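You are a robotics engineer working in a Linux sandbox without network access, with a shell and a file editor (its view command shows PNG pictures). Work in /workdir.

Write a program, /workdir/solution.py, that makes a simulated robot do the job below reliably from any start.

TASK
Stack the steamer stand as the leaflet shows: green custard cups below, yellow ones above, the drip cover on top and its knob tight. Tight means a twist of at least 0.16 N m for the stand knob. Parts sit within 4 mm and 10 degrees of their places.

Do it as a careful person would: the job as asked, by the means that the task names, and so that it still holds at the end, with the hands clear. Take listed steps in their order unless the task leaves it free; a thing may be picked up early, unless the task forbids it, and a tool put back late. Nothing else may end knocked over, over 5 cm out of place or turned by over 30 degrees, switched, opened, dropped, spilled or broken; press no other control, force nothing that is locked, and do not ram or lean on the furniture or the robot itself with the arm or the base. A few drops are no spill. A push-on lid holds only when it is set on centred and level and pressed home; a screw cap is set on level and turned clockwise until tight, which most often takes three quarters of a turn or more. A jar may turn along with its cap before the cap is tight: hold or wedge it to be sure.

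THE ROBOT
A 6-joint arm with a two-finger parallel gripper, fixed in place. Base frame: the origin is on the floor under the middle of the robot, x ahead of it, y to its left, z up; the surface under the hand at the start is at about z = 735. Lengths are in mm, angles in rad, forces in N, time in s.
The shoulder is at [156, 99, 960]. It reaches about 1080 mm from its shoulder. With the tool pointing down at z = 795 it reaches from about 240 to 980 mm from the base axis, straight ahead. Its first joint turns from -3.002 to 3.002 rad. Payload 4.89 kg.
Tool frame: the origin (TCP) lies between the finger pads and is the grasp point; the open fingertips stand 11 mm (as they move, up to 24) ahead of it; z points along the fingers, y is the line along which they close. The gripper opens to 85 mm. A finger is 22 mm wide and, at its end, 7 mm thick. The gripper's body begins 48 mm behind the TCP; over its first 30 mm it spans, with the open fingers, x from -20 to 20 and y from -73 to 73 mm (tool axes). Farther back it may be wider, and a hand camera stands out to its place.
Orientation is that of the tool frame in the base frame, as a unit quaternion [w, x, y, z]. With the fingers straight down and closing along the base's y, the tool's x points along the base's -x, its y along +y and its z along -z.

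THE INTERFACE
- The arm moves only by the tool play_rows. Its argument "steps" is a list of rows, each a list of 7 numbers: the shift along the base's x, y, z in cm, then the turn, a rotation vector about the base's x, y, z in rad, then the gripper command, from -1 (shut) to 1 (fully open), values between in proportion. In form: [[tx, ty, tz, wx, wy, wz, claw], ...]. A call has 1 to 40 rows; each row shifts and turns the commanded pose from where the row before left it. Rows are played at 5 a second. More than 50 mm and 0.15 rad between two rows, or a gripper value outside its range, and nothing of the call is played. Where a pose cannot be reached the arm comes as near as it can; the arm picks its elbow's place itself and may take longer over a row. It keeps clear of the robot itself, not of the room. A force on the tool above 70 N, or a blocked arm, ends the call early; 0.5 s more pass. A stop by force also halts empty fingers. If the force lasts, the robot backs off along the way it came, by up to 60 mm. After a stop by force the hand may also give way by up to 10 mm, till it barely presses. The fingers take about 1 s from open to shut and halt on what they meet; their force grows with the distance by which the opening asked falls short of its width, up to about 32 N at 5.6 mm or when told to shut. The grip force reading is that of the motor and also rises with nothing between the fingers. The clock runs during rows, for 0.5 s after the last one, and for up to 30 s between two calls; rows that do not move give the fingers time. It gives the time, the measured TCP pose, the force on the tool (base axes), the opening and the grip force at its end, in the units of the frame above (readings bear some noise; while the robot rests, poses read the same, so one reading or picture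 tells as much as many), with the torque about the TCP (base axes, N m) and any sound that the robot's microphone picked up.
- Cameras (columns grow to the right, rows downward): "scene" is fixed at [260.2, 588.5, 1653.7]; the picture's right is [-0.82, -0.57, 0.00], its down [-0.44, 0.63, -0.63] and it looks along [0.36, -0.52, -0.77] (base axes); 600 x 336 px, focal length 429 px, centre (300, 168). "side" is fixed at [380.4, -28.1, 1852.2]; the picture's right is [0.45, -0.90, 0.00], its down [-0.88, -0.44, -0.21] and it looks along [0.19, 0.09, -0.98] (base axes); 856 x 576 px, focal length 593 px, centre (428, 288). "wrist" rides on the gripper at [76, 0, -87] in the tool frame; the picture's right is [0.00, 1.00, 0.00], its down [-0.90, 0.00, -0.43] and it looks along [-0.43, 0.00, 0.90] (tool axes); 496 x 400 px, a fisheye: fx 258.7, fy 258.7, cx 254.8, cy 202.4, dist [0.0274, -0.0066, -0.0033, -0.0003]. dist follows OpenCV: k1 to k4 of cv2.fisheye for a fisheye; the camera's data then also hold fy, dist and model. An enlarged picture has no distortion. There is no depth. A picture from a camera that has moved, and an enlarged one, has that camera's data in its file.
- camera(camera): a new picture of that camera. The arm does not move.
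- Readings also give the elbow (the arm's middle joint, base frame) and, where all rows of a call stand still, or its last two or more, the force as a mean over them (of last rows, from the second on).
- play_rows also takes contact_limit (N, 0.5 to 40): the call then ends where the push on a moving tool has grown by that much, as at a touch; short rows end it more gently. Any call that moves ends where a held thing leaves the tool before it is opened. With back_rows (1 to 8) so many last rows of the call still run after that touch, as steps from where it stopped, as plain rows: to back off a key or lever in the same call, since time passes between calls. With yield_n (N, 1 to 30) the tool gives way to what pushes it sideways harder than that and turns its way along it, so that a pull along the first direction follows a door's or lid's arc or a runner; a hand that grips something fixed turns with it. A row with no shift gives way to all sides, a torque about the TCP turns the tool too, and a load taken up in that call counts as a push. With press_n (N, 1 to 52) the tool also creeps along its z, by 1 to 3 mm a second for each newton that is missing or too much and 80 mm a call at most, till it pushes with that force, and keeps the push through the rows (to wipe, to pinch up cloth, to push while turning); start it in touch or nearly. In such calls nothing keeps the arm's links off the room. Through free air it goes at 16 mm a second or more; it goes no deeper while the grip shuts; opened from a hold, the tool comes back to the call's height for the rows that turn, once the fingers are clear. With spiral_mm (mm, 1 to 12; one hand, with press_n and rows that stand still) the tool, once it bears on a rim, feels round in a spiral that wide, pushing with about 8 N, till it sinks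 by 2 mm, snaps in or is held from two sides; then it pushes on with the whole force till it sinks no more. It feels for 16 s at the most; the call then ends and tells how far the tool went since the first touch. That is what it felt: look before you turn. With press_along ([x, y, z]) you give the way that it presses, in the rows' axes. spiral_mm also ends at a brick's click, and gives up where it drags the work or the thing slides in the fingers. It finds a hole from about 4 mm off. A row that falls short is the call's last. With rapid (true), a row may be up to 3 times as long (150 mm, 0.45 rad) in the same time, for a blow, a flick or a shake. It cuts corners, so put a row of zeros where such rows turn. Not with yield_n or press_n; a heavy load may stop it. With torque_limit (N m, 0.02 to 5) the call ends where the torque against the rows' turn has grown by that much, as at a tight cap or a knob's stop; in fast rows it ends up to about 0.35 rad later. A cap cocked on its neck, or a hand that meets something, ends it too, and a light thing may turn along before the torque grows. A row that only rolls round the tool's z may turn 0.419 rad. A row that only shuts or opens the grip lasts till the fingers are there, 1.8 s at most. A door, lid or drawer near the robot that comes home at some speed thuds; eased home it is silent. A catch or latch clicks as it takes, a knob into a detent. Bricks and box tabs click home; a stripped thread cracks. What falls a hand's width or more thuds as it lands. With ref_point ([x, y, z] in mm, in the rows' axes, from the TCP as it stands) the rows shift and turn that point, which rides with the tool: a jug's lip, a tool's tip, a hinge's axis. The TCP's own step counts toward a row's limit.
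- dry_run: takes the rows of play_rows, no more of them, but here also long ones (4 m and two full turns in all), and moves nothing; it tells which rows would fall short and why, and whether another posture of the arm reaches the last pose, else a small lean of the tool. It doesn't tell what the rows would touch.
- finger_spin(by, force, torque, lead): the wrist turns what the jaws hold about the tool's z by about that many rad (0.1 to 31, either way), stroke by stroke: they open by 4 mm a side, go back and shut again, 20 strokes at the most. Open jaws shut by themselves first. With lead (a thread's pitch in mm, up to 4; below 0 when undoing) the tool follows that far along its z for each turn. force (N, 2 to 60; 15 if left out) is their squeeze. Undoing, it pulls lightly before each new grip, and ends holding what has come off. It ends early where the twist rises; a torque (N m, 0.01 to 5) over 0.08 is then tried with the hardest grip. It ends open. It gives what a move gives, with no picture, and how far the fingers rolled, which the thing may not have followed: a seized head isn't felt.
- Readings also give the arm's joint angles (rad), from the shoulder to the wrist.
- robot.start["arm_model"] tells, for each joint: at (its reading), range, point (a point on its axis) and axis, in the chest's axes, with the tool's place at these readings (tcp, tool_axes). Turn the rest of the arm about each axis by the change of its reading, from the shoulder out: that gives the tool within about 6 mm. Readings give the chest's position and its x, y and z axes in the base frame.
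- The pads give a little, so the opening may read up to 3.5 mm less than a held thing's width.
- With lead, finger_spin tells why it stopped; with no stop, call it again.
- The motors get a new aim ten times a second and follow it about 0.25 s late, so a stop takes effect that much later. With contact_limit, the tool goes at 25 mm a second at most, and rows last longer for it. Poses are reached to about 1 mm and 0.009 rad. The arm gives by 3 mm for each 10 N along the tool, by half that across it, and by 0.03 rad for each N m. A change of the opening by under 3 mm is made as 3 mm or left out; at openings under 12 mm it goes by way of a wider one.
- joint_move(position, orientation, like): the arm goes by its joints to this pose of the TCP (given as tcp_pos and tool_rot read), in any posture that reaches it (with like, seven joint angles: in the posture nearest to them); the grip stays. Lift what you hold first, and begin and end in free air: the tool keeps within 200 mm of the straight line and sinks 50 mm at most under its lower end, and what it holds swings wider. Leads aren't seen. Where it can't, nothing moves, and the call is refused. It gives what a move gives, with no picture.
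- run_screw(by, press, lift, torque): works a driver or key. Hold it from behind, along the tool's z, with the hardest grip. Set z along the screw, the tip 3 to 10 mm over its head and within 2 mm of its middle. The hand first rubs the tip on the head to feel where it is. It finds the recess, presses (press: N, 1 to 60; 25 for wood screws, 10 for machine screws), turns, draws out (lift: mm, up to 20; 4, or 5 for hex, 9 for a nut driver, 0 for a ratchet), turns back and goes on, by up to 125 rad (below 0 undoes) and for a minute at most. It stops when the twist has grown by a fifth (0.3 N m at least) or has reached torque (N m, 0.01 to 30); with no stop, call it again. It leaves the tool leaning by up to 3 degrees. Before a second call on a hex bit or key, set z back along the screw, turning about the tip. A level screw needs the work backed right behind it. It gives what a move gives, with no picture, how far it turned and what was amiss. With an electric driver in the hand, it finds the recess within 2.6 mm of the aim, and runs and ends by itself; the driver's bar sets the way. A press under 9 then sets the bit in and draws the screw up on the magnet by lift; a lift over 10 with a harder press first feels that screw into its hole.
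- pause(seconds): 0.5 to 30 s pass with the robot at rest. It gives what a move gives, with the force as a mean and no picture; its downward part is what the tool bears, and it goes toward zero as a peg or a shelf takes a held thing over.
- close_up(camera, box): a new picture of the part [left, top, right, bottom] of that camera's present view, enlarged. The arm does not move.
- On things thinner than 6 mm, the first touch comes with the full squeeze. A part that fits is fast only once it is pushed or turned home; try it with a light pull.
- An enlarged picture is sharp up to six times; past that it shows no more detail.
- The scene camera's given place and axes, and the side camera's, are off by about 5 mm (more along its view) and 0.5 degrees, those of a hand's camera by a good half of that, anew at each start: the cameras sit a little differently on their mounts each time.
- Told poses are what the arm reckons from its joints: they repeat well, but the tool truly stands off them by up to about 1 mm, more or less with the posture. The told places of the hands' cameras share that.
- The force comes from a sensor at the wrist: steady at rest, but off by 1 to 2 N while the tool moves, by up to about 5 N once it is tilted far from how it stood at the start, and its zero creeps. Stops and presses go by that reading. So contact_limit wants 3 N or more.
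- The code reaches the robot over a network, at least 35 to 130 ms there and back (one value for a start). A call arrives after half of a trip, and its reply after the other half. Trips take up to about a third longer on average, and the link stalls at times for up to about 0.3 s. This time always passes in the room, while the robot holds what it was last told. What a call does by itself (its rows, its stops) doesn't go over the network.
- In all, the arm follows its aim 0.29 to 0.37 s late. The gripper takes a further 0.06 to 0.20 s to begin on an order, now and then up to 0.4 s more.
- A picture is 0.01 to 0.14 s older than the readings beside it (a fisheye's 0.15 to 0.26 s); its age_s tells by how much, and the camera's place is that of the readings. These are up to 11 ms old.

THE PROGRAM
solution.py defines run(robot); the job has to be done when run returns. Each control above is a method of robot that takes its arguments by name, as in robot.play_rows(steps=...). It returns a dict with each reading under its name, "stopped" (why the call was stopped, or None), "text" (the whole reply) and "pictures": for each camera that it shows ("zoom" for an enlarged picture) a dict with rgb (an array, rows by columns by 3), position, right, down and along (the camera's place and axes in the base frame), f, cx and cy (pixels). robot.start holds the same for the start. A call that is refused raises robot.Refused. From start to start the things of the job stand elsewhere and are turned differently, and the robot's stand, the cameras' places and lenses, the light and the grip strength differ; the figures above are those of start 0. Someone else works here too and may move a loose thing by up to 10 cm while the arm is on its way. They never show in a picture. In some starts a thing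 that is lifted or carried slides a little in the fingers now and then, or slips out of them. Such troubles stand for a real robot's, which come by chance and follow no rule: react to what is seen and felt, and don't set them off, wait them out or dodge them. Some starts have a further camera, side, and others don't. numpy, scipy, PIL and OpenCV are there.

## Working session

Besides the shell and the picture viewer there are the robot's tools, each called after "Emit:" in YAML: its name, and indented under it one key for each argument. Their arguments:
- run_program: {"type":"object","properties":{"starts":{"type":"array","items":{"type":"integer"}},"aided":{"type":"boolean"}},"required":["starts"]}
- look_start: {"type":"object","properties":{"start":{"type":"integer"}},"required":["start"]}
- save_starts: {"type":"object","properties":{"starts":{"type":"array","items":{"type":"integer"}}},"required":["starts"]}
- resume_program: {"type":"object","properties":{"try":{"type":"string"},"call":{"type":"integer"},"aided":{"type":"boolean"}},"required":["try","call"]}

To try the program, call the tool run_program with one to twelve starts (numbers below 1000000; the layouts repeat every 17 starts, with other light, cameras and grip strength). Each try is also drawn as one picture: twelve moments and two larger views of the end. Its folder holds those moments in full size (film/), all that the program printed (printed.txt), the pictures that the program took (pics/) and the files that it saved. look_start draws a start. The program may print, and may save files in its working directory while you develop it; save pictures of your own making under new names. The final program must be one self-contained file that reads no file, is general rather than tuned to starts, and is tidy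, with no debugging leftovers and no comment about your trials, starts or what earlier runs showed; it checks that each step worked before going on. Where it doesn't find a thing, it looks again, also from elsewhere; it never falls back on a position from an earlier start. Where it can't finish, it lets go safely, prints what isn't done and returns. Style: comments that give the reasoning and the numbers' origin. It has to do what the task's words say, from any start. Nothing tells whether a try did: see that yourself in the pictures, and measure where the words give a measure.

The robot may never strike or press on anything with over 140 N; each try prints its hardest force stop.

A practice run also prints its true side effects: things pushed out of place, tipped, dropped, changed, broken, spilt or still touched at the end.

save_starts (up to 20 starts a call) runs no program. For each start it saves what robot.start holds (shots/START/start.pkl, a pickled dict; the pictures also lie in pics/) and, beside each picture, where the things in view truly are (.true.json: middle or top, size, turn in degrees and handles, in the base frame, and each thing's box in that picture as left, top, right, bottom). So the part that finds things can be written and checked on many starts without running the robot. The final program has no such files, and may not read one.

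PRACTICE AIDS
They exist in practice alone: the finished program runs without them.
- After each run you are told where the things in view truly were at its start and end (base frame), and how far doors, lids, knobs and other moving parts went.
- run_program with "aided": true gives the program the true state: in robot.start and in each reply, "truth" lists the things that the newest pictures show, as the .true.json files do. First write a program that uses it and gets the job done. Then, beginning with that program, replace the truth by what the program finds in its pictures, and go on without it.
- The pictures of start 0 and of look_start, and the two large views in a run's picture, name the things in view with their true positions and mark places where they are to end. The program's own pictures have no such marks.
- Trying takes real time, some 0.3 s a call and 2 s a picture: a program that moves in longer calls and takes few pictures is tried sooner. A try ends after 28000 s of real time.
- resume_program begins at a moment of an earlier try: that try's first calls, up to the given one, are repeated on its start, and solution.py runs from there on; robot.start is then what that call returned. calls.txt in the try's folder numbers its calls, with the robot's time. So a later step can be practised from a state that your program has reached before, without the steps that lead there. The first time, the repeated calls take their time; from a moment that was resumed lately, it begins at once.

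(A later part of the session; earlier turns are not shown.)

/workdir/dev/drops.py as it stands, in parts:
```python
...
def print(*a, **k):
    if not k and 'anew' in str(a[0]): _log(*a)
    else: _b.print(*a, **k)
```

```bash
cd /workdir; cat dev/lg.sh; for s in 0 1 2 3 4 5 6 7; do echo "--- $s"; grep -n -E '^!!|FALLEN|Traceback' runs/013_start$s/log.txt | cut -c1-210 | head -24; done
```

```text
#!/bin/sh
# lg.sh run from to : log lines between two call numbers
awk -v a=$2 -v b=$3 '/^  #/{n=substr($1,2)+0} n>=a&&n<=b' /workdir/runs/$1/log.txt | grep -v "close_up\| camera {\|= travel\|> fetch\|> find \|> plan_grasp\|> check_hold\|> locate_stand\|> measure\|> let_go" | sed 's/joints allow[^|]*|\?//; s/play_rows //; s/the force on the tool changed by as much.*//; s/, /,/g' | cut -c1-${4:-220}
--- 0
112:!! DROPPED short spacer lean -0.6
113:!! TROUBLE in fetch drop
141:    fit FALLEN short spacer q=0.98 n=118 [553.6, 50.8, 745.3] yaw 69.7 tilt 89.9 d_tool [2.8, -9.5, -10.3] [48.3, 82.4, -58.6] TRUE short spacer [553.0, 51.0, 746.0] yaw -20.0 tilt 90 z [734.0, 758.0]
289:!! DROPPED green cup lean 0.4
290:!! TROUBLE in fetch drop
380:!! TROUBLE in fetch a move fell short (out of reach)
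384:!! TROUBLE in travel a move fell short (out of reach)
388:!! TROUBLE in travel a move fell short (out of reach)
392:!! TROUBLE in travel a move fell short (out of reach)
396:!! TROUBLE in travel a move fell short (out of reach)
400:!! TROUBLE in travel a move fell short (out of reach)
405:!! TROUBLE in travel a move fell short (out of reach)
--- 1
160:!! DROPPED cup tier lean 0.0
161:!! TROUBLE in fetch drop
431:!! TROUBLE in pick_up a move fell short (stopped in row 5: the held thing left the tool; the commanded pose is now the measured one)
504:!! DROPPED green cup lean 0.3
505:!! TROUBLE in fetch drop
533:    fit FALLEN green cup q=0.71 n=87 [436.2, 797.3, 735.9] yaw -105.8 tilt 53.6 d_tool [-23.2, 2.8, 7.9] [-54.2, -30.0, 97.1] TRUE green custar [433.0, 789.0, 750.0] yaw -89.0 tilt 180 z [735.0, 765.0]
544:!! TROUBLE in pick_up the green cup isn't between the fingers
570:    fit FALLEN green cup q=0.76 n=91 [436.1, 797.8, 735.5] yaw -100.7 tilt 52.3 d_tool [-23.8, 2.7, 8.8] [-49.5, -31.4, 91.1] TRUE green custar [433.0, 789.0, 750.0] yaw -89.0 tilt 180 z [735.0, 765.0]
581:!! TROUBLE in pick_up the green cup isn't between the fingers
607:    fit FALLEN green cup q=0.66 n=77 [433.0, 790.2, 747.8] yaw -0.5 tilt 164.4 d_tool [0.2, 1.3, -27.2] [-157.9, 64.5, -19.7] TRUE green custar [433.0, 789.0, 750.0] yaw -89.0 tilt 180 z [735.0, 765.0]
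646:    fit FALLEN green cup q=0.59 n=70 [403.5, 721.0, 749.5] yaw 6.2 tilt 168.8 d_tool [0.2, 0.2, -29.2] [-155.7, 79.5, -16.4] TRUE green custar [404.0, 721.0, 750.0] yaw -79.0 tilt 180 z [735.0, 765.0]
657:!! TROUBLE in pick_up the green cup isn't between the fingers
683:    fit FALLEN green cup q=0.64 n=75 [403.7, 721.0, 749.4] yaw 3.8 tilt 171.9 d_tool [-0.2, 0.3, -29.2] [-159.3, 75.7, -10.4] TRUE green custar [404.0, 721.0, 750.0] yaw -79.0 tilt 180 z [735.0, 765.0]
694:!! TROUBLE in pick_up the green cup isn't between the fingers
--- 2
248:    fit FALLEN green cup q=0.00 n=0 [590.1, -291.8, 750.1] yaw -0.0 tilt 0.0 d_tool [0.0, 0.0, 0.0] [0.0, 0.0, 0.0] TRUE green custar [529.0, -295.0, 750.0] yaw -3.0 tilt 0 z [735.0, 765.0]
249:    fit FALLEN yellow cup q=0.04 n=5 [579.6, -288.1, 750.1] yaw -0.7 tilt 177.1 d_tool [10.1, -2.3, -30.0] [-88.0, -154.4, 3.8] TRUE green custar [529.0, -295.0, 750.0] yaw -3.0 tilt 0 z [735.0, 765.0]
250:!! TROUBLE in measure the green cup isn't as it was seen
388:!! TROUBLE in fetch a move fell short (out of reach)
391:!! TROUBLE in travel there is no free way
394:!! TROUBLE in travel there is no free way
397:!! TROUBLE in travel there is no free way
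400:!! TROUBLE in travel there is no free way
403:!! TROUBLE in travel there is no free way
407:!! TROUBLE in travel there is no free way
--- 3
112:!! DROPPED short spacer lean -0.2
113:!! TROUBLE in fetch drop
352:!! DROPPED green cup lean -0.3
353:!! TROUBLE in fetch drop
381:    fit FALLEN green cup q=0.80 n=95 [260.8, 552.9, 736.3] yaw -125.1 tilt 52.0 d_tool [-23.2, -1.8, 8.0] [-52.9, -35.6, 118.0] TRUE green custar [224.0, 633.0, 821.0] yaw -110.0 tilt 18 z [798.0, 843.0]
392:!! TROUBLE in pick_up the green cup isn't between the fingers
470:    fit FALLEN green cup q=0.74 n=92 [256.7, 544.1, 749.9] yaw 1.6 tilt 177.4 d_tool [-1.0, 0.8, -29.9] [-165.4, 68.3, -5.0] TRUE green custar [224.0, 633.0, 821.0] yaw -110.0 tilt 18 z [798.0, 843.0]
572:!! DROPPED long spacer lean -0.3
573:!! TROUBLE in fetch drop
629:    fit FALLEN long spacer q=1.00 n=120 [345.6, 662.1, 746.0] yaw 11.1 tilt 90.3 d_tool [5.7, 13.4, -11.0] [-80.2, 41.9, -10.1] TRUE long spacer [346.0, 662.0, 746.0] yaw 101.0 tilt 90 z [731.0, 761.0]
728:!! DROPPED cup tier lean 0.0
729:!! TROUBLE in fetch drop
868:!! DROPPED yellow cup lean 0.3
869:!! TROUBLE in fetch drop
1029:    fit FALLEN yellow cup q=0.98 n=121 [630.3, 128.9, 749.7] yaw 0.8 tilt 177.3 d_tool [-0.7, 0.1, -29.7] [-32.7, 174.4, -0.6] TRUE yellow custa [631.0, 129.0, 750.0] yaw -140.0 tilt 180 z [735.0, 765.0]
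1131:!! DROPPED short spacer lean -0.2
1132:!! TROUBLE in fetch drop
1160:    fit FALLEN short spacer q=0.93 n=111 [705.0, 256.2, 746.5] yaw 56.4 tilt 93.0 d_tool [9.4, -0.9, -12.0] [-36.8, 88.6, -42.1] TRUE short spacer [706.0, 256.0, 746.0] yaw -33.0 tilt 90 z [731.0, 762.0]
1259:!! DROPPED drip cover lean 0.0
1260:!! TROUBLE in fetch drop
1348:!! DROPPED knob lean 0.5
1349:!! TROUBLE in fetch drop
1408:!! TROUBLE in step the knob isn't seen in its place
1478:!! TROUBLE in pick_up the fingers missed the knob
--- 4
170:!! TROUBLE in check_hold the cup tier sits badly in the fingers
215:!! DROPPED cup tier lean 0.0
216:!! TROUBLE in fetch drop
305:!! DROPPED green cup lean -0.6
306:!! TROUBLE in fetch drop
448:!! DROPPED green cup lean -0.1
449:!! TROUBLE in fetch drop
477:    fit FALLEN green cup q=0.77 n=120 [475.2, 315.1, 759.8] yaw 98.4 tilt 74.8 d_tool [7.7, -3.5, -21.0] [28.2, 77.5, -79.7] TRUE green custar [476.0, 316.0, 758.0] yaw -160.0 tilt 70 z [724.0, 792.0]
580:!! DROPPED green cup lean -0.5
581:!! TROUBLE in fetch drop
609:    fit FALLEN green cup q=0.86 n=102 [564.8, 240.2, 735.6] yaw -173.2 tilt 52.2 d_tool [-23.1, -2.5, 8.6] [-76.1, -13.1, 160.3] TRUE long spacer [490.0, 286.0, 750.0] yaw 140.0 tilt 0 z [735.0, 765.0]
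620:!! TROUBLE in pick_up the green cup isn't between the fingers
646:    fit FALLEN green cup q=0.86 n=103 [564.4, 240.2, 736.1] yaw -172.7 tilt 52.1 d_tool [-22.4, -2.1, 8.0] [-76.6, -11.9, 159.9] TRUE long spacer [490.0, 286.0, 750.0] yaw 140.0 tilt 0 z [735.0, 765.0]
657:!! TROUBLE in pick_up the green cup isn't between the fingers
683:    fit FALLEN green cup q=0.86 n=102 [564.4, 240.5, 736.0] yaw -157.1 tilt 51.7 d_tool [-22.9, 0.6, 8.1] [-71.6, -8.0, 144.7] TRUE long spacer [490.0, 286.0, 750.0] yaw 140.0 tilt 0 z [735.0, 765.0]
694:!! TROUBLE in pick_up the green cup isn't between the fingers
720:    fit FALLEN green cup q=0.85 n=98 [564.4, 241.0, 735.3] yaw -159.9 tilt 51.2 d_tool [-23.0, 0.9, 9.0] [-71.2, -5.3, 149.4] TRUE long spacer [490.0, 286.0, 750.0] yaw 140.0 tilt 0 z [735.0, 765.0]
731:!! TROUBLE in pick_up the green cup isn't between the fingers
757:    fit FALLEN green cup q=0.85 n=100 [564.4, 240.4, 735.5] yaw -169.6 tilt 51.4 d_tool [-22.6, -1.9, 8.6] [-73.3, -15.8, 155.5] TRUE long spacer [490.0, 286.0, 750.0] yaw 140.0 tilt 0 z [735.0, 765.0]
768:!! TROUBLE in pick_up the green cup isn't between the fingers
--- 5
209:!! DROPPED green cup lean -0.7
210:!! TROUBLE in fetch drop
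482:!! TROUBLE in pick_up a move fell short (stopped in row 7: the held thing left the tool; the commanded pose is now the measured one)
522:!! DROPPED long spacer lean -0.7
523:!! TROUBLE in fetch drop
550:    fit FALLEN long spacer q=1.00 n=120 [439.2, 490.9, 746.0] yaw 50.0 tilt 89.8 d_tool [12.7, 0.5, -11.1] [-44.6, 81.2, -42.3] TRUE long spacer [440.0, 491.0, 746.0] yaw 140.0 tilt 90 z [734.0, 758.0]
608:!! TROUBLE in check_hold the long spacer sits badly in the fingers
702:!! DROPPED cup tier lean 0.0
703:!! TROUBLE in fetch drop
785:!! TROUBLE in pick_up a move fell short (stopped in row 5: the held thing left the tool; the commanded pose is now the measured one)
825:!! DROPPED yellow cup lean -0.1
826:!! TROUBLE in fetch drop
854:    fit FALLEN yellow cup q=0.98 n=122 [598.2, 229.5, 749.0] yaw -1.1 tilt 177.0 d_tool [-0.8, 0.5, -29.1] [-65.2, 164.8, -1.0] TRUE yellow custa [599.0, 229.0, 750.0] yaw -124.0 tilt 180 z [735.0, 765.0]
1111:!! DROPPED short spacer lean -0.7
1112:!! TROUBLE in fetch drop
1140:    fit FALLEN short spacer q=1.00 n=120 [476.7, 405.1, 745.3] yaw 43.2 tilt 91.3 d_tool [8.6, 0.1, -10.6] [-32.7, 87.1, -33.1] TRUE short spacer [477.0, 405.0, 746.0] yaw -47.0 tilt 90 z [731.0, 761.0]
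1185:!! TROUBLE in pick_up a move fell short (stopped in row 5: the held thing left the tool; the commanded pose is now the measured one)
1327:!! DROPPED knob lean 0.4
1328:!! TROUBLE in fetch drop
1356:    fit FALLEN knob q=0.96 n=149 [532.1, 341.2, 752.0] yaw 61.8 tilt 96.2 d_tool [12.6, -7.5, -18.7] [-31.4, 100.9, -71.6] TRUE stand knob [533.0, 341.0, 751.0] yaw -146.0 tilt 94 z [733.0, 769.0]
1395:    fit FALLEN knob q=0.99 n=159 [530.3, 349.2, 752.3] yaw -149.0 tilt 95.1 d_tool [-14.4, 1.3, -18.7] [-82.5, -65.6, 74.1] TRUE stand knob [532.0, 350.0, 751.0] yaw -46.0 tilt 94 z [728.0, 773.0]
--- 6
112:!! DROPPED short spacer lean -0.0
113:!! TROUBLE in fetch drop
250:!! DROPPED green cup lean -0.8
251:!! TROUBLE in fetch drop
393:!! DROPPED green cup lean 0.4
394:!! TROUBLE in fetch drop
422:    fit FALLEN green cup q=0.78 n=95 [811.5, -470.9, 733.3] yaw 156.2 tilt 54.0 d_tool [-24.8, 2.5, 9.7] [69.4, -24.7, -139.9] TRUE green custar [725.0, -523.0, 820.0] yaw -114.0 tilt 20 z [796.0, 844.0]
433:!! TROUBLE in pick_up the green cup isn't between the fingers
459:    fit FALLEN green cup q=0.71 n=88 [802.3, -466.0, 748.3] yaw -3.9 tilt 176.9 d_tool [-1.3, 0.4, -29.1] [82.6, 156.9, 2.7] TRUE green custar [725.0, -523.0, 820.0] yaw -114.0 tilt 20 z [796.0, 844.0]
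470:!! TROUBLE in pick_up the green cup isn't between the fingers
496:    fit FALLEN green cup q=0.65 n=79 [802.3, -466.0, 748.4] yaw -2.9 tilt 172.6 d_tool [-0.2, 0.3, -29.1] [81.6, 153.5, 5.9] TRUE green custar [725.0, -523.0, 820.0] yaw -114.0 tilt 20 z [796.0, 844.0]
507:!! TROUBLE in pick_up the green cup isn't between the fingers
533:    fit FALLEN green cup q=0.60 n=72 [802.6, -466.2, 748.4] yaw 2.8 tilt 170.4 d_tool [-0.4, 0.1, -29.0] [89.4, 146.2, 6.1] TRUE green custar [725.0, -523.0, 820.0] yaw -114.0 tilt 20 z [796.0, 844.0]
544:!! TROUBLE in pick_up the green cup isn't between the fingers
570:    fit FALLEN green cup q=0.80 n=95 [811.6, -471.2, 733.5] yaw 145.4 tilt 53.2 d_tool [-24.9, -1.3, 9.6] [69.5, -9.7, -133.6] TRUE green custar [725.0, -523.0, 820.0] yaw -114.0 tilt 20 z [796.0, 844.0]
581:!! TROUBLE in pick_up the green cup isn't between the fingers
--- 7
209:!! DROPPED green cup lean -0.5
210:!! TROUBLE in fetch drop
421:!! TROUBLE in pick_up that is a yellow cup, not a green cup
540:!! TROUBLE in find no green cup is in sight
659:!! TROUBLE in find no green cup is in sight
778:!! TROUBLE in find no green cup is in sight
897:!! TROUBLE in find no green cup is in sight
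1016:!! TROUBLE in find no green cup is in sight
```

```bash
cd /workdir && sed -n '360,392p' runs/013_start0/log.txt | cut -c1-420; echo; sed -n '368,392p' runs/013_start2/log.txt | cut -c1-420
```

```text
    = take_in 12: ct(755,162) dc(771,-50) gc(752,433) *gc(323,-201) *gc(417,-262) k(771,-302) ls(655,-46) *ss(652,-145) yc(682,330) yc(671,-215) yc(618,-316) yc(575,331)
> plan_grasp green cup 
    = plan_grasp ([331.17, -0.65, 772.81, 0.2, 0.0], 'later', 0.0)
  #152 play_rows 2  t=312 [345.2, -220.8, 940.8] F [-0.4, 1.1, -0.4] M [-0.17, -0.05, -0.03] op 61.6 0.1 j6 -0.202 (1s) 
  #153 play_rows 10  t=315 [322.0, -200.6, 828.0] F [-0.7, 0.4, 0.4] M [-0.05, -0.1, -0.01] op 61.6 0.0 j6 -0.202 (2s) 
    = travel [331.17, -0.65, 827.81, 0.2, 0.0]
> measure green cup 
  #154 close_up {'camera': 'wrist', 'box': [191, 144, 315, 268]}
    fit fit_standing green cup q=0.72 n=79 [322.3, -200.3, 734.9] yaw -0.0 tilt 0.0 d_tool [1.3, 0.1, 0.1] [0.0, -0.0, 0.0] TRUE green custar [322.0, -200.0, 750.0] yaw 66.0 tilt 0 z [735.0, 765.0]
  #155 play_rows 4  t=316 [322.9, -199.7, 807.4] F [-0.4, 0.8, 0.2] M [-0.1, -0.07, -0.02] op 61.6 0.0 j6 -0.19 (1s) 
  #156 play_rows 7 {'contact_limit': 5.0} t=318 [321.7, -201.5, 772.1] F [-0.5, 0.6, 0.1] M [-0.09, -0.09, -0.01] op 61.6 0.1 j6 -0.204 (1s) 
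> still_there green cup 
  #157 close_up {'camera': 'wrist', 'box': [181, 176, 329, 324]}
    fit still_there green cup q=0.83 n=106 [322.4, -200.4, 734.7] yaw -0.0 tilt 0.0 d_tool [-0.2, -0.0, 0.2] [-0.0, 0.0, 0.0] TRUE green custar [322.0, -200.0, 750.0] yaw 66.0 tilt 0 z [735.0, 765.0]
  #158 play_rows 2  t=321 [321.7, -201.5, 772.2] F [-0.4, 0.3, 0.4] M [-0.05, -0.07, -0.02] op 47.6 30.6 j6 -0.206 (2s) 
  #159 play_rows 7  t=323 [322.4, -200.3, 827.9] F [-0.4, 0.6, -1.1] M [-0.08, -0.08, -0.03] op 47.6 30.8 j6 -0.202 (3s) 
> check_hold
  #160 close_up {'camera': 'wrist', 'box': [179, 176, 327, 324]}
    fit check_hold green cup q=0.82 n=81 [322.2, -200.4, 790.5] yaw 0.0 tilt 0.4 d_tool [-0.8, -0.2, 0.1] [0.0, -0.0, 0.0] TRUE green custar [322.0, -200.0, 806.0] yaw 67.0 tilt 0 z [790.0, 821.0]
  #161 play_rows 7  t=325 [323.2, -199.8, 838.5] F [0.6, 0.0, -1.4] M [-0.06, 0.06, -0.05] op 47.6 31.1 j6 -0.248 (2s) out of reach, approached as far as the arm can: row 4 (row 4: the arm would meet the robot's body; short by 4.0 mm and 0.122 rad)
!! TROUBLE in fetch a move fell short (out of reach)
Beginning the step anew, as a move fell short (out of reach).
> set_aside 0.3
  #162 play_rows 12  t=326 [323.1, -199.7, 836.4] F [0.4, -0.5, -1.0] M [0.04, 0.01, 0.0] op 47.6 31.5 j6 -0.248 (2s) out of reach, approached as far as the arm can: row 2 (row 2: the arm would meet the robot's body; short by 5.0 mm and 0.0 rad)
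!! TROUBLE in travel a move fell short (out of reach)
Beginning the step anew, as a move fell short (out of reach).
> set_aside 0.3
  #163 play_rows 12  t=327 [323.1, -199.8, 836.4] F [0.4, -0.7, -1.2] M [0.07, 0.02, 0.0] op 47.6 30.4 j6 -0.248 (1s) out of reach, approached as far as the arm can: row 2 (row 2: the arm would meet the robot's body; short by 5.0 mm and 0.0 rad)
!! TROUBLE in travel a move fell short (out of reach)
Beginning the step anew, as a move fell short (out of reach).
> set_aside 0.3
  #164 play_rows 12  t=328 [323.1, -199.7, 836.4] F [0.1, -0.8, -1.0] M [0.08, -0.02, 0.01] op 47.6 31.2 j6 -0.248 (1s) out of reach, approached as far as the arm can: row 2 (row 2: the arm would meet the robot's body; short by 5.0 mm and 0.0 rad)
!! TROUBLE in travel a move fell short (out of reach)

    = take_in 10: ct(725,165) dc(757,-108) *gc(781,457) k(515,-214) ls(825,23) ss(614,-402) yc(822,-272) yc(716,-278) yc(434,328) *yc(629,427)
> plan_grasp green cup 
    = plan_grasp ([853.91, 0.56, 772.91, 0.2, 0.0], 'later', 0.0)
  #149 play_rows 2  t=300 [759.1, 444.8, 940.3] F [0.3, -0.1, 0.3] M [0.02, 0.04, 0.0] op 61.9 0.0 j6 -0.199 (1s) 
  #150 play_rows 9  t=303 [781.7, 457.3, 828.1] F [0.3, 0.2, 1.1] M [-0.02, 0.03, 0.01] op 61.9 0.0 j6 -0.197 (1s) 
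    = travel [853.91, 0.56, 827.91, 0.2, 0.0]
> measure green cup 
  #151 close_up {'camera': 'wrist', 'box': [192, 144, 312, 264]}
    fit fit_standing green cup q=0.83 n=95 [778.8, 456.2, 735.4] yaw -0.0 tilt 0.0 d_tool [2.6, 0.7, -0.3] [0.0, -0.0, 0.0] TRUE green custar [778.0, 456.0, 750.0] yaw -100.0 tilt 0 z [735.0, 765.0]
  #152 play_rows 4  t=304 [779.0, 455.9, 808.3] F [0.0, -0.1, 0.9] M [0.0, -0.01, 0.01] op 61.9 0.1 j6 -0.202 (1s) 
  #153 play_rows 8 {'contact_limit': 5.0} t=307 [779.2, 456.2, 773.5] F [0.0, 0.2, 0.4] M [-0.02, -0.01, 0.02] op 61.9 0.2 j6 -0.202 (2s) 
> still_there green cup 
  #154 close_up {'camera': 'wrist', 'box': [182, 177, 324, 319]}
    fit still_there green cup q=0.88 n=111 [779.2, 456.2, 734.8] yaw -0.0 tilt 0.0 d_tool [-0.3, -0.2, 0.6] [-0.0, -0.0, 0.0] TRUE green custar [778.0, 456.0, 750.0] yaw -100.0 tilt 0 z [735.0, 765.0]
  #155 play_rows 2  t=309 [778.9, 456.1, 773.5] F [-0.1, 0.0, 0.4] M [0.0, -0.02, 0.01] op 47.3 21.5 j6 -0.202 (2s) 
  #156 play_rows 7  t=311 [779.0, 456.2, 827.7] F [0.3, 0.1, -0.1] M [-0.01, 0.05, 0.0] op 47.3 20.8 j6 -0.202 (2s) 
> check_hold
  #157 close_up {'camera': 'wrist', 'box': [183, 178, 323, 318]}
    fit check_hold green cup q=0.96 n=94 [779.3, 456.7, 789.5] yaw 0.0 tilt 0.0 d_tool [-0.1, 0.4, 0.1] [-0.0, -0.0, -0.0] TRUE green custar [779.0, 456.0, 804.0] yaw -100.0 tilt 0 z [789.0, 819.0]
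  #158 play_rows 8  t=313 [778.1, 455.7, 834.3] F [0.5, 1.3, -0.4] M [-0.17, 0.07, 0.03] op 47.3 21.0 j6 -0.183 (2s) out of reach, approached as far as the arm can: row 3 (row 3: joint 3 at its end (1 is at the shoulder); short by 3.0 mm and 0.122 rad)
!! TROUBLE in fetch a move fell short (out of reach)
Beginning the step anew, as a move fell short (out of reach).
> set_aside -0.3
!! TROUBLE in travel there is no free way
Beginning the step anew, as there is no free way.
```

```bash
cd /workdir && cat dev/mos.py; for s in 1 3 4 6; do grep -B1 'FALLEN green' runs/013_start$s/log.txt | grep -o '^  #[0-9]*' | tr '\n' ' '; echo; done; sed -n '526,545p' runs/013_start1/log.txt | cut -c1-200; ls runs/013_start1/f*.jpg | tail -12
```

```text
import sys,cv2,numpy as np
out=sys.argv[1]; nc=int(sys.argv[2]); sc=float(sys.argv[3]); fs=sys.argv[4:]
ims=[]
W,H=int(496*sc),int(400*sc)
for f in fs:
    im=cv2.imread(f); k=min(W/im.shape[1],H/im.shape[0]); im=cv2.resize(im,None,fx=k,fy=k,interpolation=cv2.INTER_AREA)
    b=np.zeros((H,W,3),np.uint8); b[:min(H,im.shape[0]),:min(W,im.shape[1])]=im[:H,:W]
    cv2.putText(b,f.split('/')[-1][:-4],(3,14),0,0.5,(255,255,0),1); ims.append(b)
while len(ims)%nc: ims.append(ims[0]*0)
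cv2.imwrite(out,np.vstack([np.hstack(ims[i:i+nc]) for i in range(0,len(ims),nc)]))




  #222 play_rows 2  t=408 [419.7, 757.5, 940.3] F [-0.2, 0.5, -1.0] M [-0.08, -0.02, 0.01] op 62.4 0.1 j6 -0.199 (1s) 
  #223 play_rows 10  t=411 [432.6, 786.4, 827.8] F [-0.5, 0.3, 0.0] M [-0.03, -0.06, 0.0] op 62.4 0.0 j6 -0.199 (2s) 
    = travel [870.4, 1.13, 827.83, 0.2, 0.0]
> measure green cup 
  #224 close_up {'camera': 'wrist', 'box': [192, 140, 316, 264]}
    fit fit_standing green cup q=0.14 n=17 [431.1, 783.4, 735.0] yaw 0.0 tilt 0.0 d_tool [3.5, 0.5, 0.1] [-0.0, -0.0, -0.0] TRUE green custar [433.0, 789.0, 750.0] yaw -89.0 tilt 180 z [735.0, 765.0]
    fit fit_standing yellow cup q=0.23 n=28 [429.4, 784.5, 735.0] yaw 0.0 tilt 0.0 d_tool [3.2, 2.5, 0.0] [0.0, 0.0, -0.0] TRUE green custar [433.0, 789.0, 750.0] yaw -89.0 tilt 180 z [735.0, 765.0]
    fit FALLEN green cup q=0.71 n=87 [436.2, 797.3, 735.9] yaw -105.8 tilt 53.6 d_tool [-23.2, 2.8, 7.9] [-54.2, -30.0, 97.1] TRUE green custar [433.0, 789.0, 750.0] yaw -89.0 tilt 180 z [735.0, 765.0
> plan_grasp green cup 
    = plan_grasp ([874.8, 1.13, 755.11, 0.33, 0.1], 'later', -0.83)
  #225 play_rows 8  t=414 [433.1, 785.0, 810.4] F [-0.1, 0.9, -0.7] M [-0.13, 0.0, 0.01] op 62.4 0.0 j6 -0.34 (2s) 
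    = travel [869.36, 1.13, 810.11, 0.33, 0.1]
  #226 play_rows 4  t=415 [433.3, 787.7, 789.9] F [0.2, 0.7, -0.6] M [-0.1, 0.04, 0.01] op 62.4 0.1 j6 -0.339 (1s) 
  #227 play_rows 7 {'contact_limit': 5.0} t=417 [434.4, 789.9, 755.0] F [0.0, 1.4, -0.3] M [-0.2, 0.0, 0.02] op 62.4 0.1 j6 -0.34 (1s) 
> still_there green cup 
  #228 close_up {'camera': 'wrist', 'box': [182, 179, 328, 325]}
    fit still_there green cup q=0.23 n=28 [437.9, 807.5, 728.0] yaw -105.8 tilt 53.6 d_tool [1.7, 1.0, -1.1] [0.0, 0.0, 0.0] TRUE green custar [433.0, 789.0, 750.0] yaw -89.0 tilt 180 z [735.0, 765.0]
  #229 play_rows 5  t=419 [433.5, 785.2, 810.3] F [0.0, 1.4, -1.3] M [-0.19, 0.01, 0.0] op 62.4 0.0 j6 -0.342 (1s) 
!! TROUBLE in pick_up the green cup isn't between the fingers
Beginning the step anew, as the green cup isn't between the fingers.
runs/013_start1/f213.jpg
runs/013_start1/f224.jpg
runs/013_start1/f228.jpg
runs/013_start1/f236.jpg
runs/013_start1/f240.jpg
runs/013_start1/f248.jpg
runs/013_start1/f252.jpg
runs/013_start1/f255.jpg
runs/013_start1/f265.jpg
runs/013_start1/f269.jpg
runs/013_start1/f277.jpg
runs/013_start1/f281.jpg
```

```bash
cd /workdir && cat > dev/fallen_list.py <<'E'
import re,sys,glob
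for d in sorted(glob.glob('/workdir/runs/%s_start*'%sys.argv[1])):
    n=None
    for l in open(d+'/log.txt'):
        m=re.match(r'  #(\d+) ',l)
        if m: n=int(m.group(1))
        if 'fit FALLEN' in l and (len(sys.argv)<3 or sys.argv[2] in l): print(d.split('/')[-1],n,l.split('FALLEN')[1].split('d_tool')[0].strip(),'|',l.split('TRUE')[-1].strip()[:70])
E
python3 dev/fallen_list.py 013 green; python3 dev/mos.py v/m.png 4 0.75 runs/013_start1/f{224,248,265,277}.jpg $(python3 dev/fallen_list.py 013 green | awk '$1~/start[346]/{printf "runs/%s/f%03d.jpg\n",$1,$2}' | sed -n '1p;2p;3p;4p;5p;9p;10p;12p')
```

```text
013_start1 224 green cup q=0.71 n=87 [436.2, 797.3, 735.9] yaw -105.8 tilt 53.6 | green custar [433.0, 789.0, 750.0] yaw -89.0 tilt 180 z [735.0, 765.0]
013_start1 236 green cup q=0.76 n=91 [436.1, 797.8, 735.5] yaw -100.7 tilt 52.3 | green custar [433.0, 789.0, 750.0] yaw -89.0 tilt 180 z [735.0, 765.0]
013_start1 248 green cup q=0.66 n=77 [433.0, 790.2, 747.8] yaw -0.5 tilt 164.4 | green custar [433.0, 789.0, 750.0] yaw -89.0 tilt 180 z [735.0, 765.0]
013_start1 265 green cup q=0.59 n=70 [403.5, 721.0, 749.5] yaw 6.2 tilt 168.8 | green custar [404.0, 721.0, 750.0] yaw -79.0 tilt 180 z [735.0, 765.0]
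013_start1 277 green cup q=0.64 n=75 [403.7, 721.0, 749.4] yaw 3.8 tilt 171.9 | green custar [404.0, 721.0, 750.0] yaw -79.0 tilt 180 z [735.0, 765.0]
013_start2 102 green cup q=0.00 n=0 [590.1, -291.8, 750.1] yaw -0.0 tilt 0.0 | green custar [529.0, -295.0, 750.0] yaw -3.0 tilt 0 z [735.0, 765.0]
013_start2 102 yellow cup q=0.04 n=5 [579.6, -288.1, 750.1] yaw -0.7 tilt 177.1 | green custar [529.0, -295.0, 750.0] yaw -3.0 tilt 0 z [735.0, 765.0]
013_start3 157 green cup q=0.80 n=95 [260.8, 552.9, 736.3] yaw -125.1 tilt 52.0 | green custar [224.0, 633.0, 821.0] yaw -110.0 tilt 18 z [798.0, 843.0]
013_start3 191 green cup q=0.74 n=92 [256.7, 544.1, 749.9] yaw 1.6 tilt 177.4 | green custar [224.0, 633.0, 821.0] yaw -110.0 tilt 18 z [798.0, 843.0]
013_start4 196 green cup q=0.77 n=120 [475.2, 315.1, 759.8] yaw 98.4 tilt 74.8 | green custar [476.0, 316.0, 758.0] yaw -160.0 tilt 70 z [724.0, 792.0]
013_start4 252 green cup q=0.86 n=102 [564.8, 240.2, 735.6] yaw -173.2 tilt 52.2 | long spacer [490.0, 286.0, 750.0] yaw 140.0 tilt 0 z [735.0, 765.0]
013_start4 264 green cup q=0.86 n=103 [564.4, 240.2, 736.1] yaw -172.7 tilt 52.1 | long spacer [490.0, 286.0, 750.0] yaw 140.0 tilt 0 z [735.0, 765.0]
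013_start4 276 green cup q=0.86 n=102 [564.4, 240.5, 736.0] yaw -157.1 tilt 51.7 | long spacer [490.0, 286.0, 750.0] yaw 140.0 tilt 0 z [735.0, 765.0]
013_start4 288 green cup q=0.85 n=98 [564.4, 241.0, 735.3] yaw -159.9 tilt 51.2 | long spacer [490.0, 286.0, 750.0] yaw 140.0 tilt 0 z [735.0, 765.0]
013_start4 300 green cup q=0.85 n=100 [564.4, 240.4, 735.5] yaw -169.6 tilt 51.4 | long spacer [490.0, 286.0, 750.0] yaw 140.0 tilt 0 z [735.0, 765.0]
013_start6 174 green cup q=0.78 n=95 [811.5, -470.9, 733.3] yaw 156.2 tilt 54.0 | green custar [725.0, -523.0, 820.0] yaw -114.0 tilt 20 z [796.0, 844.0
013_start6 186 green cup q=0.71 n=88 [802.3, -466.0, 748.3] yaw -3.9 tilt 176.9 | green custar [725.0, -523.0, 820.0] yaw -114.0 tilt 20 z [796.0, 844.0
013_start6 198 green cup q=0.65 n=79 [802.3, -466.0, 748.4] yaw -2.9 tilt 172.6 | green custar [725.0, -523.0, 820.0] yaw -114.0 tilt 20 z [796.0, 844.0
013_start6 210 green cup q=0.60 n=72 [802.6, -466.2, 748.4] yaw 2.8 tilt 170.4 | green custar [725.0, -523.0, 820.0] yaw -114.0 tilt 20 z [796.0, 844.0
013_start6 222 green cup q=0.80 n=95 [811.6, -471.2, 733.5] yaw 145.4 tilt 53.2 | green custar [725.0, -523.0, 820.0] yaw -114.0 tilt 20 z [796.0, 844.0
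```

View /workdir/v/m.png

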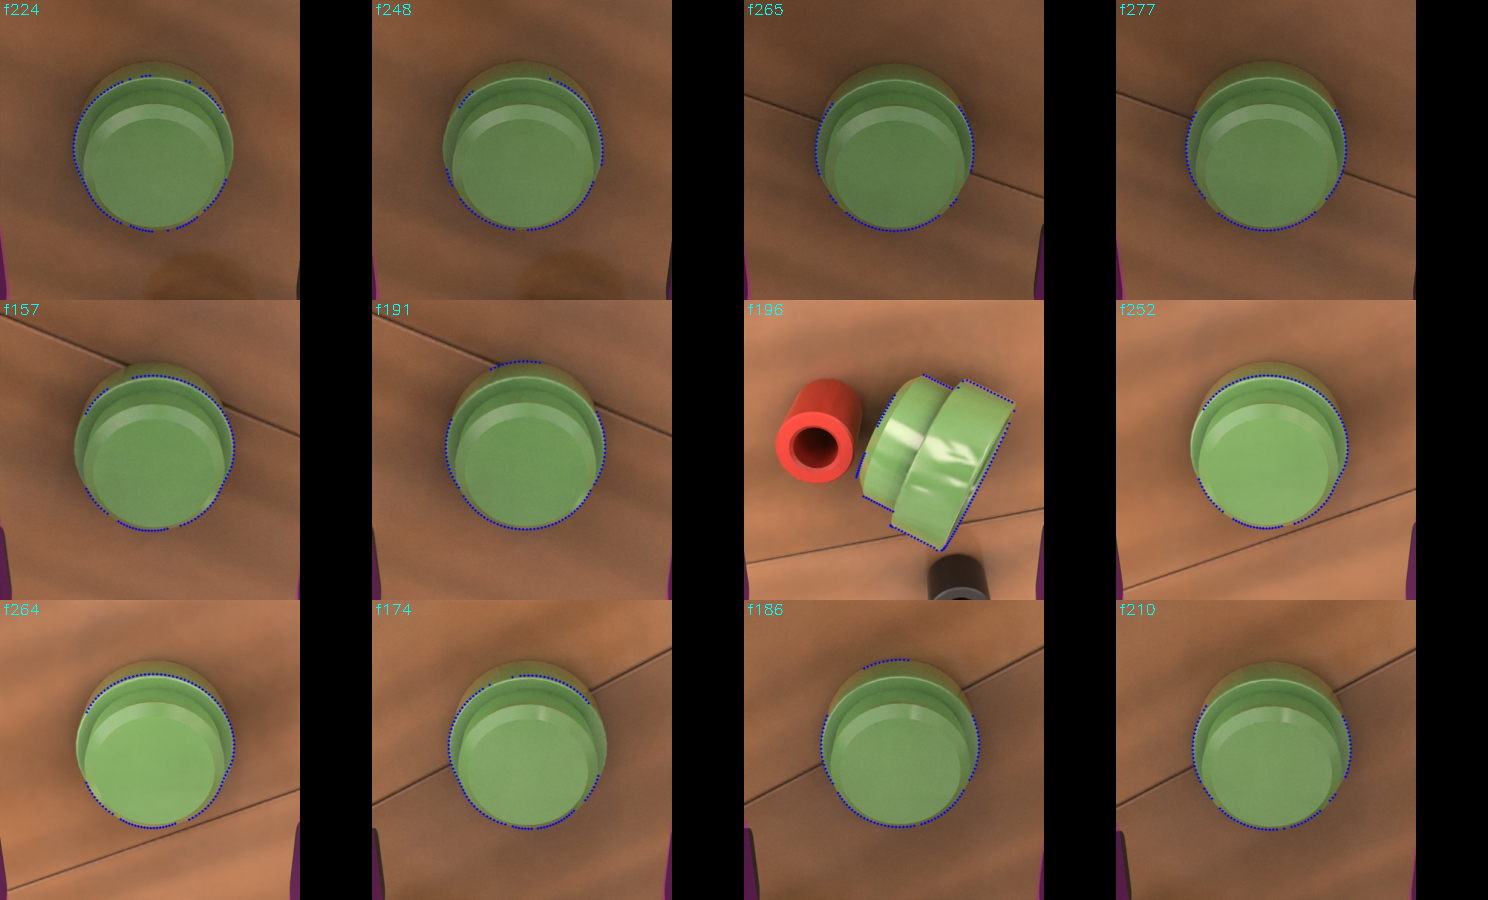

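```bash
cd /workdir && sed -n '1345,1480p' runs/013_start3/log.txt | grep -v "close_up\| camera {\|= travel\|> fetch\|> find \|> plan_grasp\|> check_hold\|> locate_stand\|> measure\|> let_go\|view_of" | sed 's/play_rows //; s/the force on the tool changed by as much.*//; s/, /,/g' | cut -c1-200
```

```text
  #563 7  t=1036 [741.8,54.7,840.2] F [-0.3,1.2,-0.5] M [-0.1,-0.04,-0.11] op 31.5 19.7 j6 -0.216 (2s) 
  #564 8  t=1038 [683.2,159.6,840.4] F [-0.5,0.5,-0.2] M [0.0,-0.07,-0.07] op 36.0 0.0 j6 -0.047 (2s) 
  #565 2  t=1039 [683.2,159.7,840.4] F [-0.2,0.7,0.0] M [-0.04,-0.02,-0.08] op 23.1 0.1 j6 -0.049 (1s) 
!! DROPPED knob lean 0.5
!! TROUBLE in fetch drop
Beginning the step anew,as drop.
  #566 2  t=1041 [683.2,159.7,840.4] F [-0.5,0.6,0.2] M [-0.02,-0.04,-0.07] op 37.1 0.1 j6 -0.049 (1s) 
  #567 14  t=1044 [654.5,152.1,940.6] F [-0.7,1.3,-0.3] M [-0.17,-0.12,0.0] op 37.1 0.1 j6 -0.199 (2s) 
    = take_in 1: *k(646,118)
== STEP 14 call 568 real 1033
> step knob 145.0
> pick_up knob
  #569 7  t=1047 [617.0,112.3,940.5] F [-0.5,0.8,0.2] M [-0.09,-0.09,-0.02] op 37.1 0.1 j6 -0.202 (1s) 
    = take_in 1: *k(645,117)
    = plan_grasp ([596.14,0.2,769.39,0.2,0.0],'later',0.0)
  #571 2  t=1048 [617.1,112.3,940.5] F [-0.4,0.7,0.1] M [-0.07,-0.07,-0.02] op 45.1 0.1 j6 -0.202 (1s) 
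  #572 9  t=1051 [644.7,117.5,824.2] F [-0.6,1.1,0.9] M [-0.14,-0.09,0.01] op 45.1 0.1 j6 -0.195 (2s) 
    fit fit_standing knob q=0.88 n=106 [645.3,117.1,731.1] yaw -0.0 tilt 0.0 d_tool [-0.8,0.1,3.9] [0.0,-0.0,0.0] TRUE stand knob [648.0,117.0,750.0] yaw -96.0 tilt 180 z [735.0,764.0]
  #574 4  t=1052 [645.2,116.2,800.8] F [-1.0,0.2,1.4] M [-0.01,-0.16,0.0] op 45.1 0.1 j6 -0.206 (1s) 
  #575 8 {'contact_limit': 5.0} t=1055 [645.5,117.0,765.6] F [-0.7,0.4,1.1] M [-0.04,-0.1,0.01] op 45.1 0.0 j6 -0.201 (1s) 
> still_there knob 
    fit still_there knob q=0.57 n=75 [647.1,117.6,729.2] yaw -0.0 tilt 0.0 d_tool [-1.8,0.2,1.9] [0.0,-0.0,0.0] TRUE stand knob [648.0,117.0,750.0] yaw -96.0 tilt 180 z [735.0,764.0]
  #577 2  t=1057 [645.5,117.0,765.8] F [-0.8,0.6,1.3] M [-0.07,-0.13,0.02] op 31.5 19.4 j6 -0.195 (2s) 
  #578 7  t=1059 [645.5,117.0,819.9] F [-0.1,0.1,-0.3] M [-0.01,-0.03,-0.02] op 31.5 19.3 j6 -0.195 (2s) 
    fit check_hold knob q=0.74 n=68 [643.1,116.5,791.5] yaw 0.0 tilt 0.0 d_tool [1.9,0.1,-6.4] [0.0,0.0,0.0] TRUE stand knob [648.0,117.0,804.0] yaw -96.0 tilt 180 z [789.0,818.0]
> start_knob 145.0
> hover_over_post 145.0 3.1
  #580 34  t=1067 [548.1,401.6,934.0] F [-0.4,-0.2,0.2] M [0.04,-0.06,0.0] op 31.5 19.7 j6 -2.653 (8s) 
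    fit fit_deck drip cover q=1.00 n=86 [548.1,402.1,845.1] yaw 44.8 tilt 0.1 d_tool [-0.3,0.5,-0.0] [0.1,0.1,-0.0] TRUE drip cover [549.0,402.0,859.0] yaw -46.0 tilt 0 z [844.0,874.0]
    fit check_hold knob q=0.74 n=69 [550.1,401.6,905.8] yaw 169.5 tilt 0.2 d_tool [1.9,0.0,0.0] [0.0,-0.0,-0.0] TRUE stand knob [546.0,402.0,918.0] yaw 74.0 tilt 180 z [904.0,933.0]
  #583 4  t=1068 [548.0,401.6,917.8] F [-0.5,0.3,0.9] M [-0.02,-0.07,0.01] op 31.5 19.4 j6 -2.653 (2s) 
  #584 6 {'contact_limit': 4} t=1070 [548.0,401.6,916.2] F [0.4,0.6,0.8] M [-0.05,0.03,0.02] op 31.5 19.2 j6 -2.653 (3s) stopped in row 3: 
  #585 14 {'press_n': 8,'torque_limit': 0.15} t=1074 [549.5,401.5,915.9] F [-0.5,-1.3,6.3] M [-0.12,-0.13,0.01] op 31.5 19.7 j6 2.651 (16s) 
  #586 2  t=1075 [549.5,401.5,915.9] F [-0.7,0.7,0.2] M [-0.08,-0.11,0.0] op 45.1 0.0 j6 2.653 (6s) heard: thud
  #587 4  t=1077 [547.2,401.7,937.0] F [-0.1,0.4,0.5] M [-0.04,-0.03,-0.02] op 45.5 0.0 j6 2.655 (1s) 
> sits knob
    fit fit_deck drip cover q=1.00 n=100 [548.4,401.8,844.9] yaw 44.8 tilt 0.2 d_tool [-0.1,0.4,0.2] [0.2,0.0,0.0] TRUE drip cover [549.0,402.0,859.0] yaw -46.0 tilt 0 z [844.0,874.0]
    fit sits knob q=0.20 n=25 [548.0,401.0,880.4] yaw 44.8 tilt 0.0 d_tool [-0.8,0.1,-0.4] [-0.0,0.0,0.0] TRUE drip cover [549.0,402.0,859.0] yaw -46.0 tilt 0 z [844.0,874.0]
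!! TROUBLE in step the knob isn't seen in its place
Beginning the step anew,as the knob isn't seen in its place.
  #590 36  t=1085 [523.1,383.8,940.5] F [0.1,0.5,-0.1] M [-0.04,0.02,-0.02] op 45.5 0.1 j6 -0.199 (5s) 
    = take_in 0: 
== STEP 14 call 591 real 1092
> step knob 145.0
  #592 11  t=1088 [548.0,402.3,940.6] F [-0.7,0.2,0.3] M [-0.01,-0.13,-0.01] op 45.1 0.0 j6 -0.798 (2s) 
> sits knob
    fit fit_deck drip cover q=1.00 n=101 [548.1,402.4,845.0] yaw 44.8 tilt 0.1 d_tool [-0.6,0.4,-0.1] [0.0,0.2,-0.0] TRUE drip cover [549.0,402.0,859.0] yaw -46.0 tilt 0 z [844.0,874.0]
    fit sits knob q=0.18 n=22 [547.9,403.0,881.4] yaw 44.8 tilt 0.0 d_tool [-1.1,0.8,-1.4] [0.0,0.0,0.0] TRUE drip cover [549.0,402.0,859.0] yaw -46.0 tilt 0 z [844.0,874.0]
> pick_up knob
> survey 0.0
  #595 21  t=1094 [552.5,87.9,1074.9] F [0.1,0.9,0.1] M [-0.09,0.02,-0.02] op 45.1 0.0 j6 -0.206 (3s) 
    = take_in 1: *k(451,-7)
  #597 16  t=1098 [417.0,349.7,1075.1] F [-0.4,-0.6,0.0] M [0.13,-0.06,-0.01] op 45.1 0.0 j6 -0.195 (3s) 
    = take_in 1: *k(449,-3)
  #599 16  t=1102 [156.3,490.4,1074.9] F [-0.1,0.5,0.2] M [-0.06,-0.03,-0.01] op 45.1 0.0 j6 -0.204 (3s) 
    = take_in 1: k(449,-3)
  #601 13  t=1106 [112.1,698.1,1075.0] F [-0.2,0.0,0.7] M [0.0,-0.05,-0.04] op 45.1 0.0 j6 -0.213 (2s) 
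    = take_in 1: k(449,-3)
  #603 17  t=1110 [428.4,595.2,1075.0] F [0.0,0.8,0.1] M [-0.1,0.0,-0.06] op 45.1 0.2 j6 -0.211 (3s) 
    = take_in 1: k(449,-3)
  #605 17  t=1114 [661.1,357.7,1075.1] F [-0.5,1.6,0.0] M [-0.2,-0.06,-0.09] op 45.1 0.0 j6 -0.215 (2s) 
    = take_in 1: k(449,-3)
  #607 17  t=1119 [759.1,40.0,1075.4] F [-0.6,1.6,-0.5] M [-0.2,-0.08,-0.1] op 45.1 0.0 j6 -0.215 (3s) 
    = take_in 1: k(449,-3)
  #609 22  t=1124 [420.2,-2.5,940.5] F [-0.2,0.4,0.0] M [-0.04,-0.04,0.0] op 45.1 0.1 j6 -0.194 (3s) 
    = take_in 1: *k(450,-7)
    = plan_grasp ([389.84,-0.02,769.39,0.2,0.0],'later',0.0)
  #611 2  t=1126 [420.2,-2.5,940.6] F [-0.4,0.4,-0.2] M [-0.04,-0.07,0.0] op 45.1 0.0 j6 -0.194 (1s) 
  #612 10  t=1128 [449.6,-7.1,824.3] F [-0.2,-0.1,1.0] M [0.04,-0.04,0.0] op 45.1 0.0 j6 -0.194 (2s) 
    fit fit_standing knob q=0.77 n=92 [451.1,-5.4,730.5] yaw 0.0 tilt 0.0 d_tool [-1.0,1.7,4.5] [0.0,0.0,-0.0] TRUE stand knob [453.0,-9.0,750.0] yaw -146.0 tilt 67 z [729.0,770.0]
  #614 4  t=1130 [451.2,-5.3,800.1] F [-0.6,0.7,0.3] M [-0.08,-0.11,0.0] op 45.1 0.0 j6 -0.201 (1s) 
  #615 8 {'contact_limit': 5.0} t=1132 [450.9,-5.2,764.2] F [0.3,0.5,0.6] M [-0.06,0.03,0.0] op 45.1 0.0 j6 -0.197 (2s) 
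> still_there knob 
    fit still_there knob q=0.79 n=104 [452.9,-5.9,730.3] yaw 0.0 tilt 0.0 d_tool [-1.9,-0.2,0.3] [-0.0,-0.0,-0.0] TRUE stand knob [453.0,-9.0,750.0] yaw -146.0 tilt 67 z [729.0,770.0]
  #617 2  t=1134 [450.9,-5.2,764.4] F [0.3,-0.1,0.9] M [-0.01,0.02,0.0] op 35.3 20.2 j6 -0.188 (2s) 
  #618 2  t=1135 [450.9,-5.2,764.4] F [0.3,0.2,0.1] M [-0.02,0.03,0.0] op 45.1 0.0 j6 -0.188 (1s) 
  #619 5  t=1137 [451.3,-5.4,819.8] F [-0.4,0.2,-0.6] M [-0.01,-0.06,-0.02] op 45.1 0.0 j6 -0.197 (1s) 
!! TROUBLE in pick_up the fingers missed the knob
Beginning the step anew,as the fingers missed the knob.
```

```bash
cd /workdir && sed -n '200,230p;395,470p' runs/013_start7/log.txt | grep "take_in\|fit \|!!\|DROP\|close_up" | sed 's/, /,/g' | cut -c1-230
```

```text
    fit still_there green cup q=0.94 n=120 [542.1,476.9,734.8] yaw 0.0 tilt 0.0 d_tool [-0.3,0.0,0.0] [-0.0,0.0,0.0] TRUE green custar [541.0,477.0,750.0] yaw 155.0 tilt 0 z [735.0,765.0]
  #87 close_up {'camera': 'wrist','box': [182,176,336,330]}
    fit check_hold green cup q=0.97 n=97 [541.7,476.2,787.8] yaw 0.0 tilt 0.6 d_tool [-0.2,-0.3,0.2] [0.0,-0.0,-0.0] TRUE green custar [541.0,476.0,803.0] yaw 158.0 tilt 1 z [788.0,819.0]
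!! DROPPED green cup lean -0.5
!! TROUBLE in fetch drop
    = take_in 12: ct(456,670) *dc(666,362) gc(78,733) *gc(703,161) *gc(319,536) k(440,143) *ls(508,168) *ss(372,495) yc(298,829) yc(244,668) yc(816,452) yc(762,238)
    = take_in 12: ct(456,670) dc(666,362) gc(78,733) gc(703,161) *gc(323,535) k(440,143) ls(508,168) *ss(371,495) yc(298,829) yc(244,668) yc(816,452) yc(762,238)
    = take_in 9: ct(456,670) *dc(668,365) k(441,144) ls(510,167) ss(373,495) yc(298,829) *yc(816,452) yc(254,665) *yc(763,232)
    = take_in 9: *ct(456,670) *dc(666,362) k(441,144) ls(510,167) ss(373,495) yc(298,829) yc(254,665) *yc(816,447) *yc(763,228)
    = take_in 9: *ct(459,669) dc(666,362) k(441,144) ls(510,167) ss(373,495) *yc(816,447) yc(763,228) *yc(304,825) *yc(250,666)
    = take_in 9: *ct(459,669) dc(666,362) k(441,144) ls(510,167) ss(373,495) yc(816,447) yc(763,228) *yc(305,823) *yc(254,663)
    = take_in 10: *ct(459,669) dc(666,362) *gc(444,433) k(441,144) ls(510,167) *ss(369,497) yc(816,447) yc(763,228) *yc(305,823) *yc(253,665)
  #177 close_up {'camera': 'wrist','box': [194,142,322,270]}
    fit fit_standing yellow cup q=1.00 n=112 [252.2,662.8,734.5] yaw -0.0 tilt 0.0 d_tool [2.4,0.2,0.5] [0.0,-0.0,0.0] TRUE yellow custa [252.0,663.0,750.0] yaw 174.0 tilt 0 z [735.0,765.0]
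!! TROUBLE in pick_up that is a yellow cup,not a green cup
    = take_in 10: *ct(459,669) dc(666,362) *gc(444,433) k(441,144) ls(510,167) *ss(369,497) yc(816,447) yc(763,228) *yc(305,823) *yc(253,665)
    = take_in 10: ct(459,669) *dc(666,362) gc(444,433) *k(439,145) *ls(507,168) *ss(372,495) yc(816,447) yc(763,228) yc(305,823) *yc(253,665)
    = take_in 10: *ct(459,669) *dc(666,362) gc(444,433) k(439,145) ls(507,168) *ss(370,494) yc(816,447) yc(763,228) *yc(305,823) *yc(254,665)
    = take_in 10: *ct(459,669) *dc(666,362) gc(444,433) *k(439,144) *ls(509,167) *ss(372,495) yc(816,447) *yc(763,228) *yc(305,823) *yc(254,665)
    = take_in 10: ct(459,669) *dc(668,362) gc(444,433) *k(440,144) *ls(510,167) *ss(372,495) yc(816,447) yc(305,823) yc(254,665) *yc(765,229)
    = take_in 10: ct(459,669) *dc(668,364) gc(444,433) k(440,144) ls(510,167) ss(372,495) *yc(816,447) yc(305,823) yc(254,665) *yc(764,232)
    = take_in 10: *ct(459,669) *dc(667,364) gc(444,433) k(440,144) ls(510,167) ss(372,495) yc(305,823) yc(254,665) *yc(816,448) *yc(762,228)
    = take_in 10: *ct(461,668) dc(667,364) gc(444,433) k(440,144) ls(510,167) ss(372,495) *yc(816,448) yc(762,228) *yc(304,825) *yc(250,666)
    = take_in 10: *ct(461,668) dc(667,364) gc(444,433) k(440,144) ls(510,167) ss(372,495) yc(816,448) yc(762,228) *yc(306,822) *yc(254,663)
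```

```bash
cd /workdir && for r in runs/0{08,09,10,11,13}_start*; do [ -f $r/log.txt ] && grep -H -B3 "held thing left" $r/log.txt | grep "play_rows" | grep "held thing left" | sed 's/joints allow[^|]*|\?//; s/play_rows //; s/, /,/g; s/runs.//; s/.log.txt//' | cut -c1-170; done; python3 dev/mos.py v/m.png 4 0.75 runs/013_start3/f{573,576,579,613,616}.jpg $(python3 dev/fallen_list.py 013 knob | awk '{printf "runs/%s/f%03d.jpg\n",$1,$2}') $(grep -B1 "fit_standing knob" runs/013_start3/log.txt | grep -o '^  #[0-9]*' | head -1 | tr -d ' #' | xargs printf "runs/013_start3/f%03d.jpg")
```

```text
008_start4:  #132 5  t=248 [469.4,221.5,827.8] F [1.0,0.3,0.0] M [-0.05,0.17,0.0] op 36.8 0.1 j6 -0.194 (2s) stopped in row 5: the held thing left the tool; the commanded
008_start5:  #301 5  t=502 [484.0,411.9,818.1] F [0.1,-0.2,-0.5] M [0.02,0.02,0.02] op 13.5 0.1 j6 -0.204 (1s) stopped in row 5: the held thing left the tool; the command
010_start10:  #59 23  t=124 [757.1,337.4,829.6] F [0.5,-0.1,0.1] M [0.03,0.07,-0.01] op 13.3 0.1 j6 -0.197 (2s) stopped in row 7: the held thing left the tool; the comman
010_start13:  #344 17  t=545 [513.1,-561.7,896.8] F [0.3,-0.2,-0.1] M [0.06,0.03,0.01] op 14.0 0.0 j6 -0.209 (2s) stopped in row 5: the held thing left the tool; the comm
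010_start14:  #291 26  t=474 [457.8,596.2,845.6] F [0.0,0.0,-0.1] M [-0.04,-0.03,-0.06] op 40.3 0.0 j6 -0.545 (2s) stopped in row 8: the held thing left the tool; the com
010_start4:  #270 5  t=451 [769.8,368.2,828.0] F [1.3,0.1,-0.4] M [-0.01,0.22,0.0] op 39.7 0.4 j6 -0.199 (2s) stopped in row 5: the held thing left the tool; the commande
013_start1:  #183 7  t=348 [359.6,847.4,829.6] F [0.8,1.6,-0.6] M [-0.22,0.09,0.01] op 38.9 0.0 j6 -0.215 (1s) stopped in row 5: the held thing left the tool; the command
013_start5:  #204 7  t=380 [422.6,475.6,823.3] F [-0.1,0.3,0.3] M [-0.05,-0.02,0.0] op 14.3 0.1 j6 -0.192 (2s) stopped in row 7: the held thing left the tool; the command
013_start5:  #328 7  t=585 [691.9,286.9,825.7] F [0.0,-0.1,-0.1] M [0.0,0.01,0.01] op 40.3 0.1 j6 -0.199 (1s) stopped in row 5: the held thing left the tool; the commande
013_start5:  #495 7  t=861 [435.2,380.6,817.5] F [0.2,-0.8,-0.5] M [0.13,0.04,0.01] op 12.7 0.1 j6 -0.199 (1s) stopped in row 5: the held thing left the tool; the command
```

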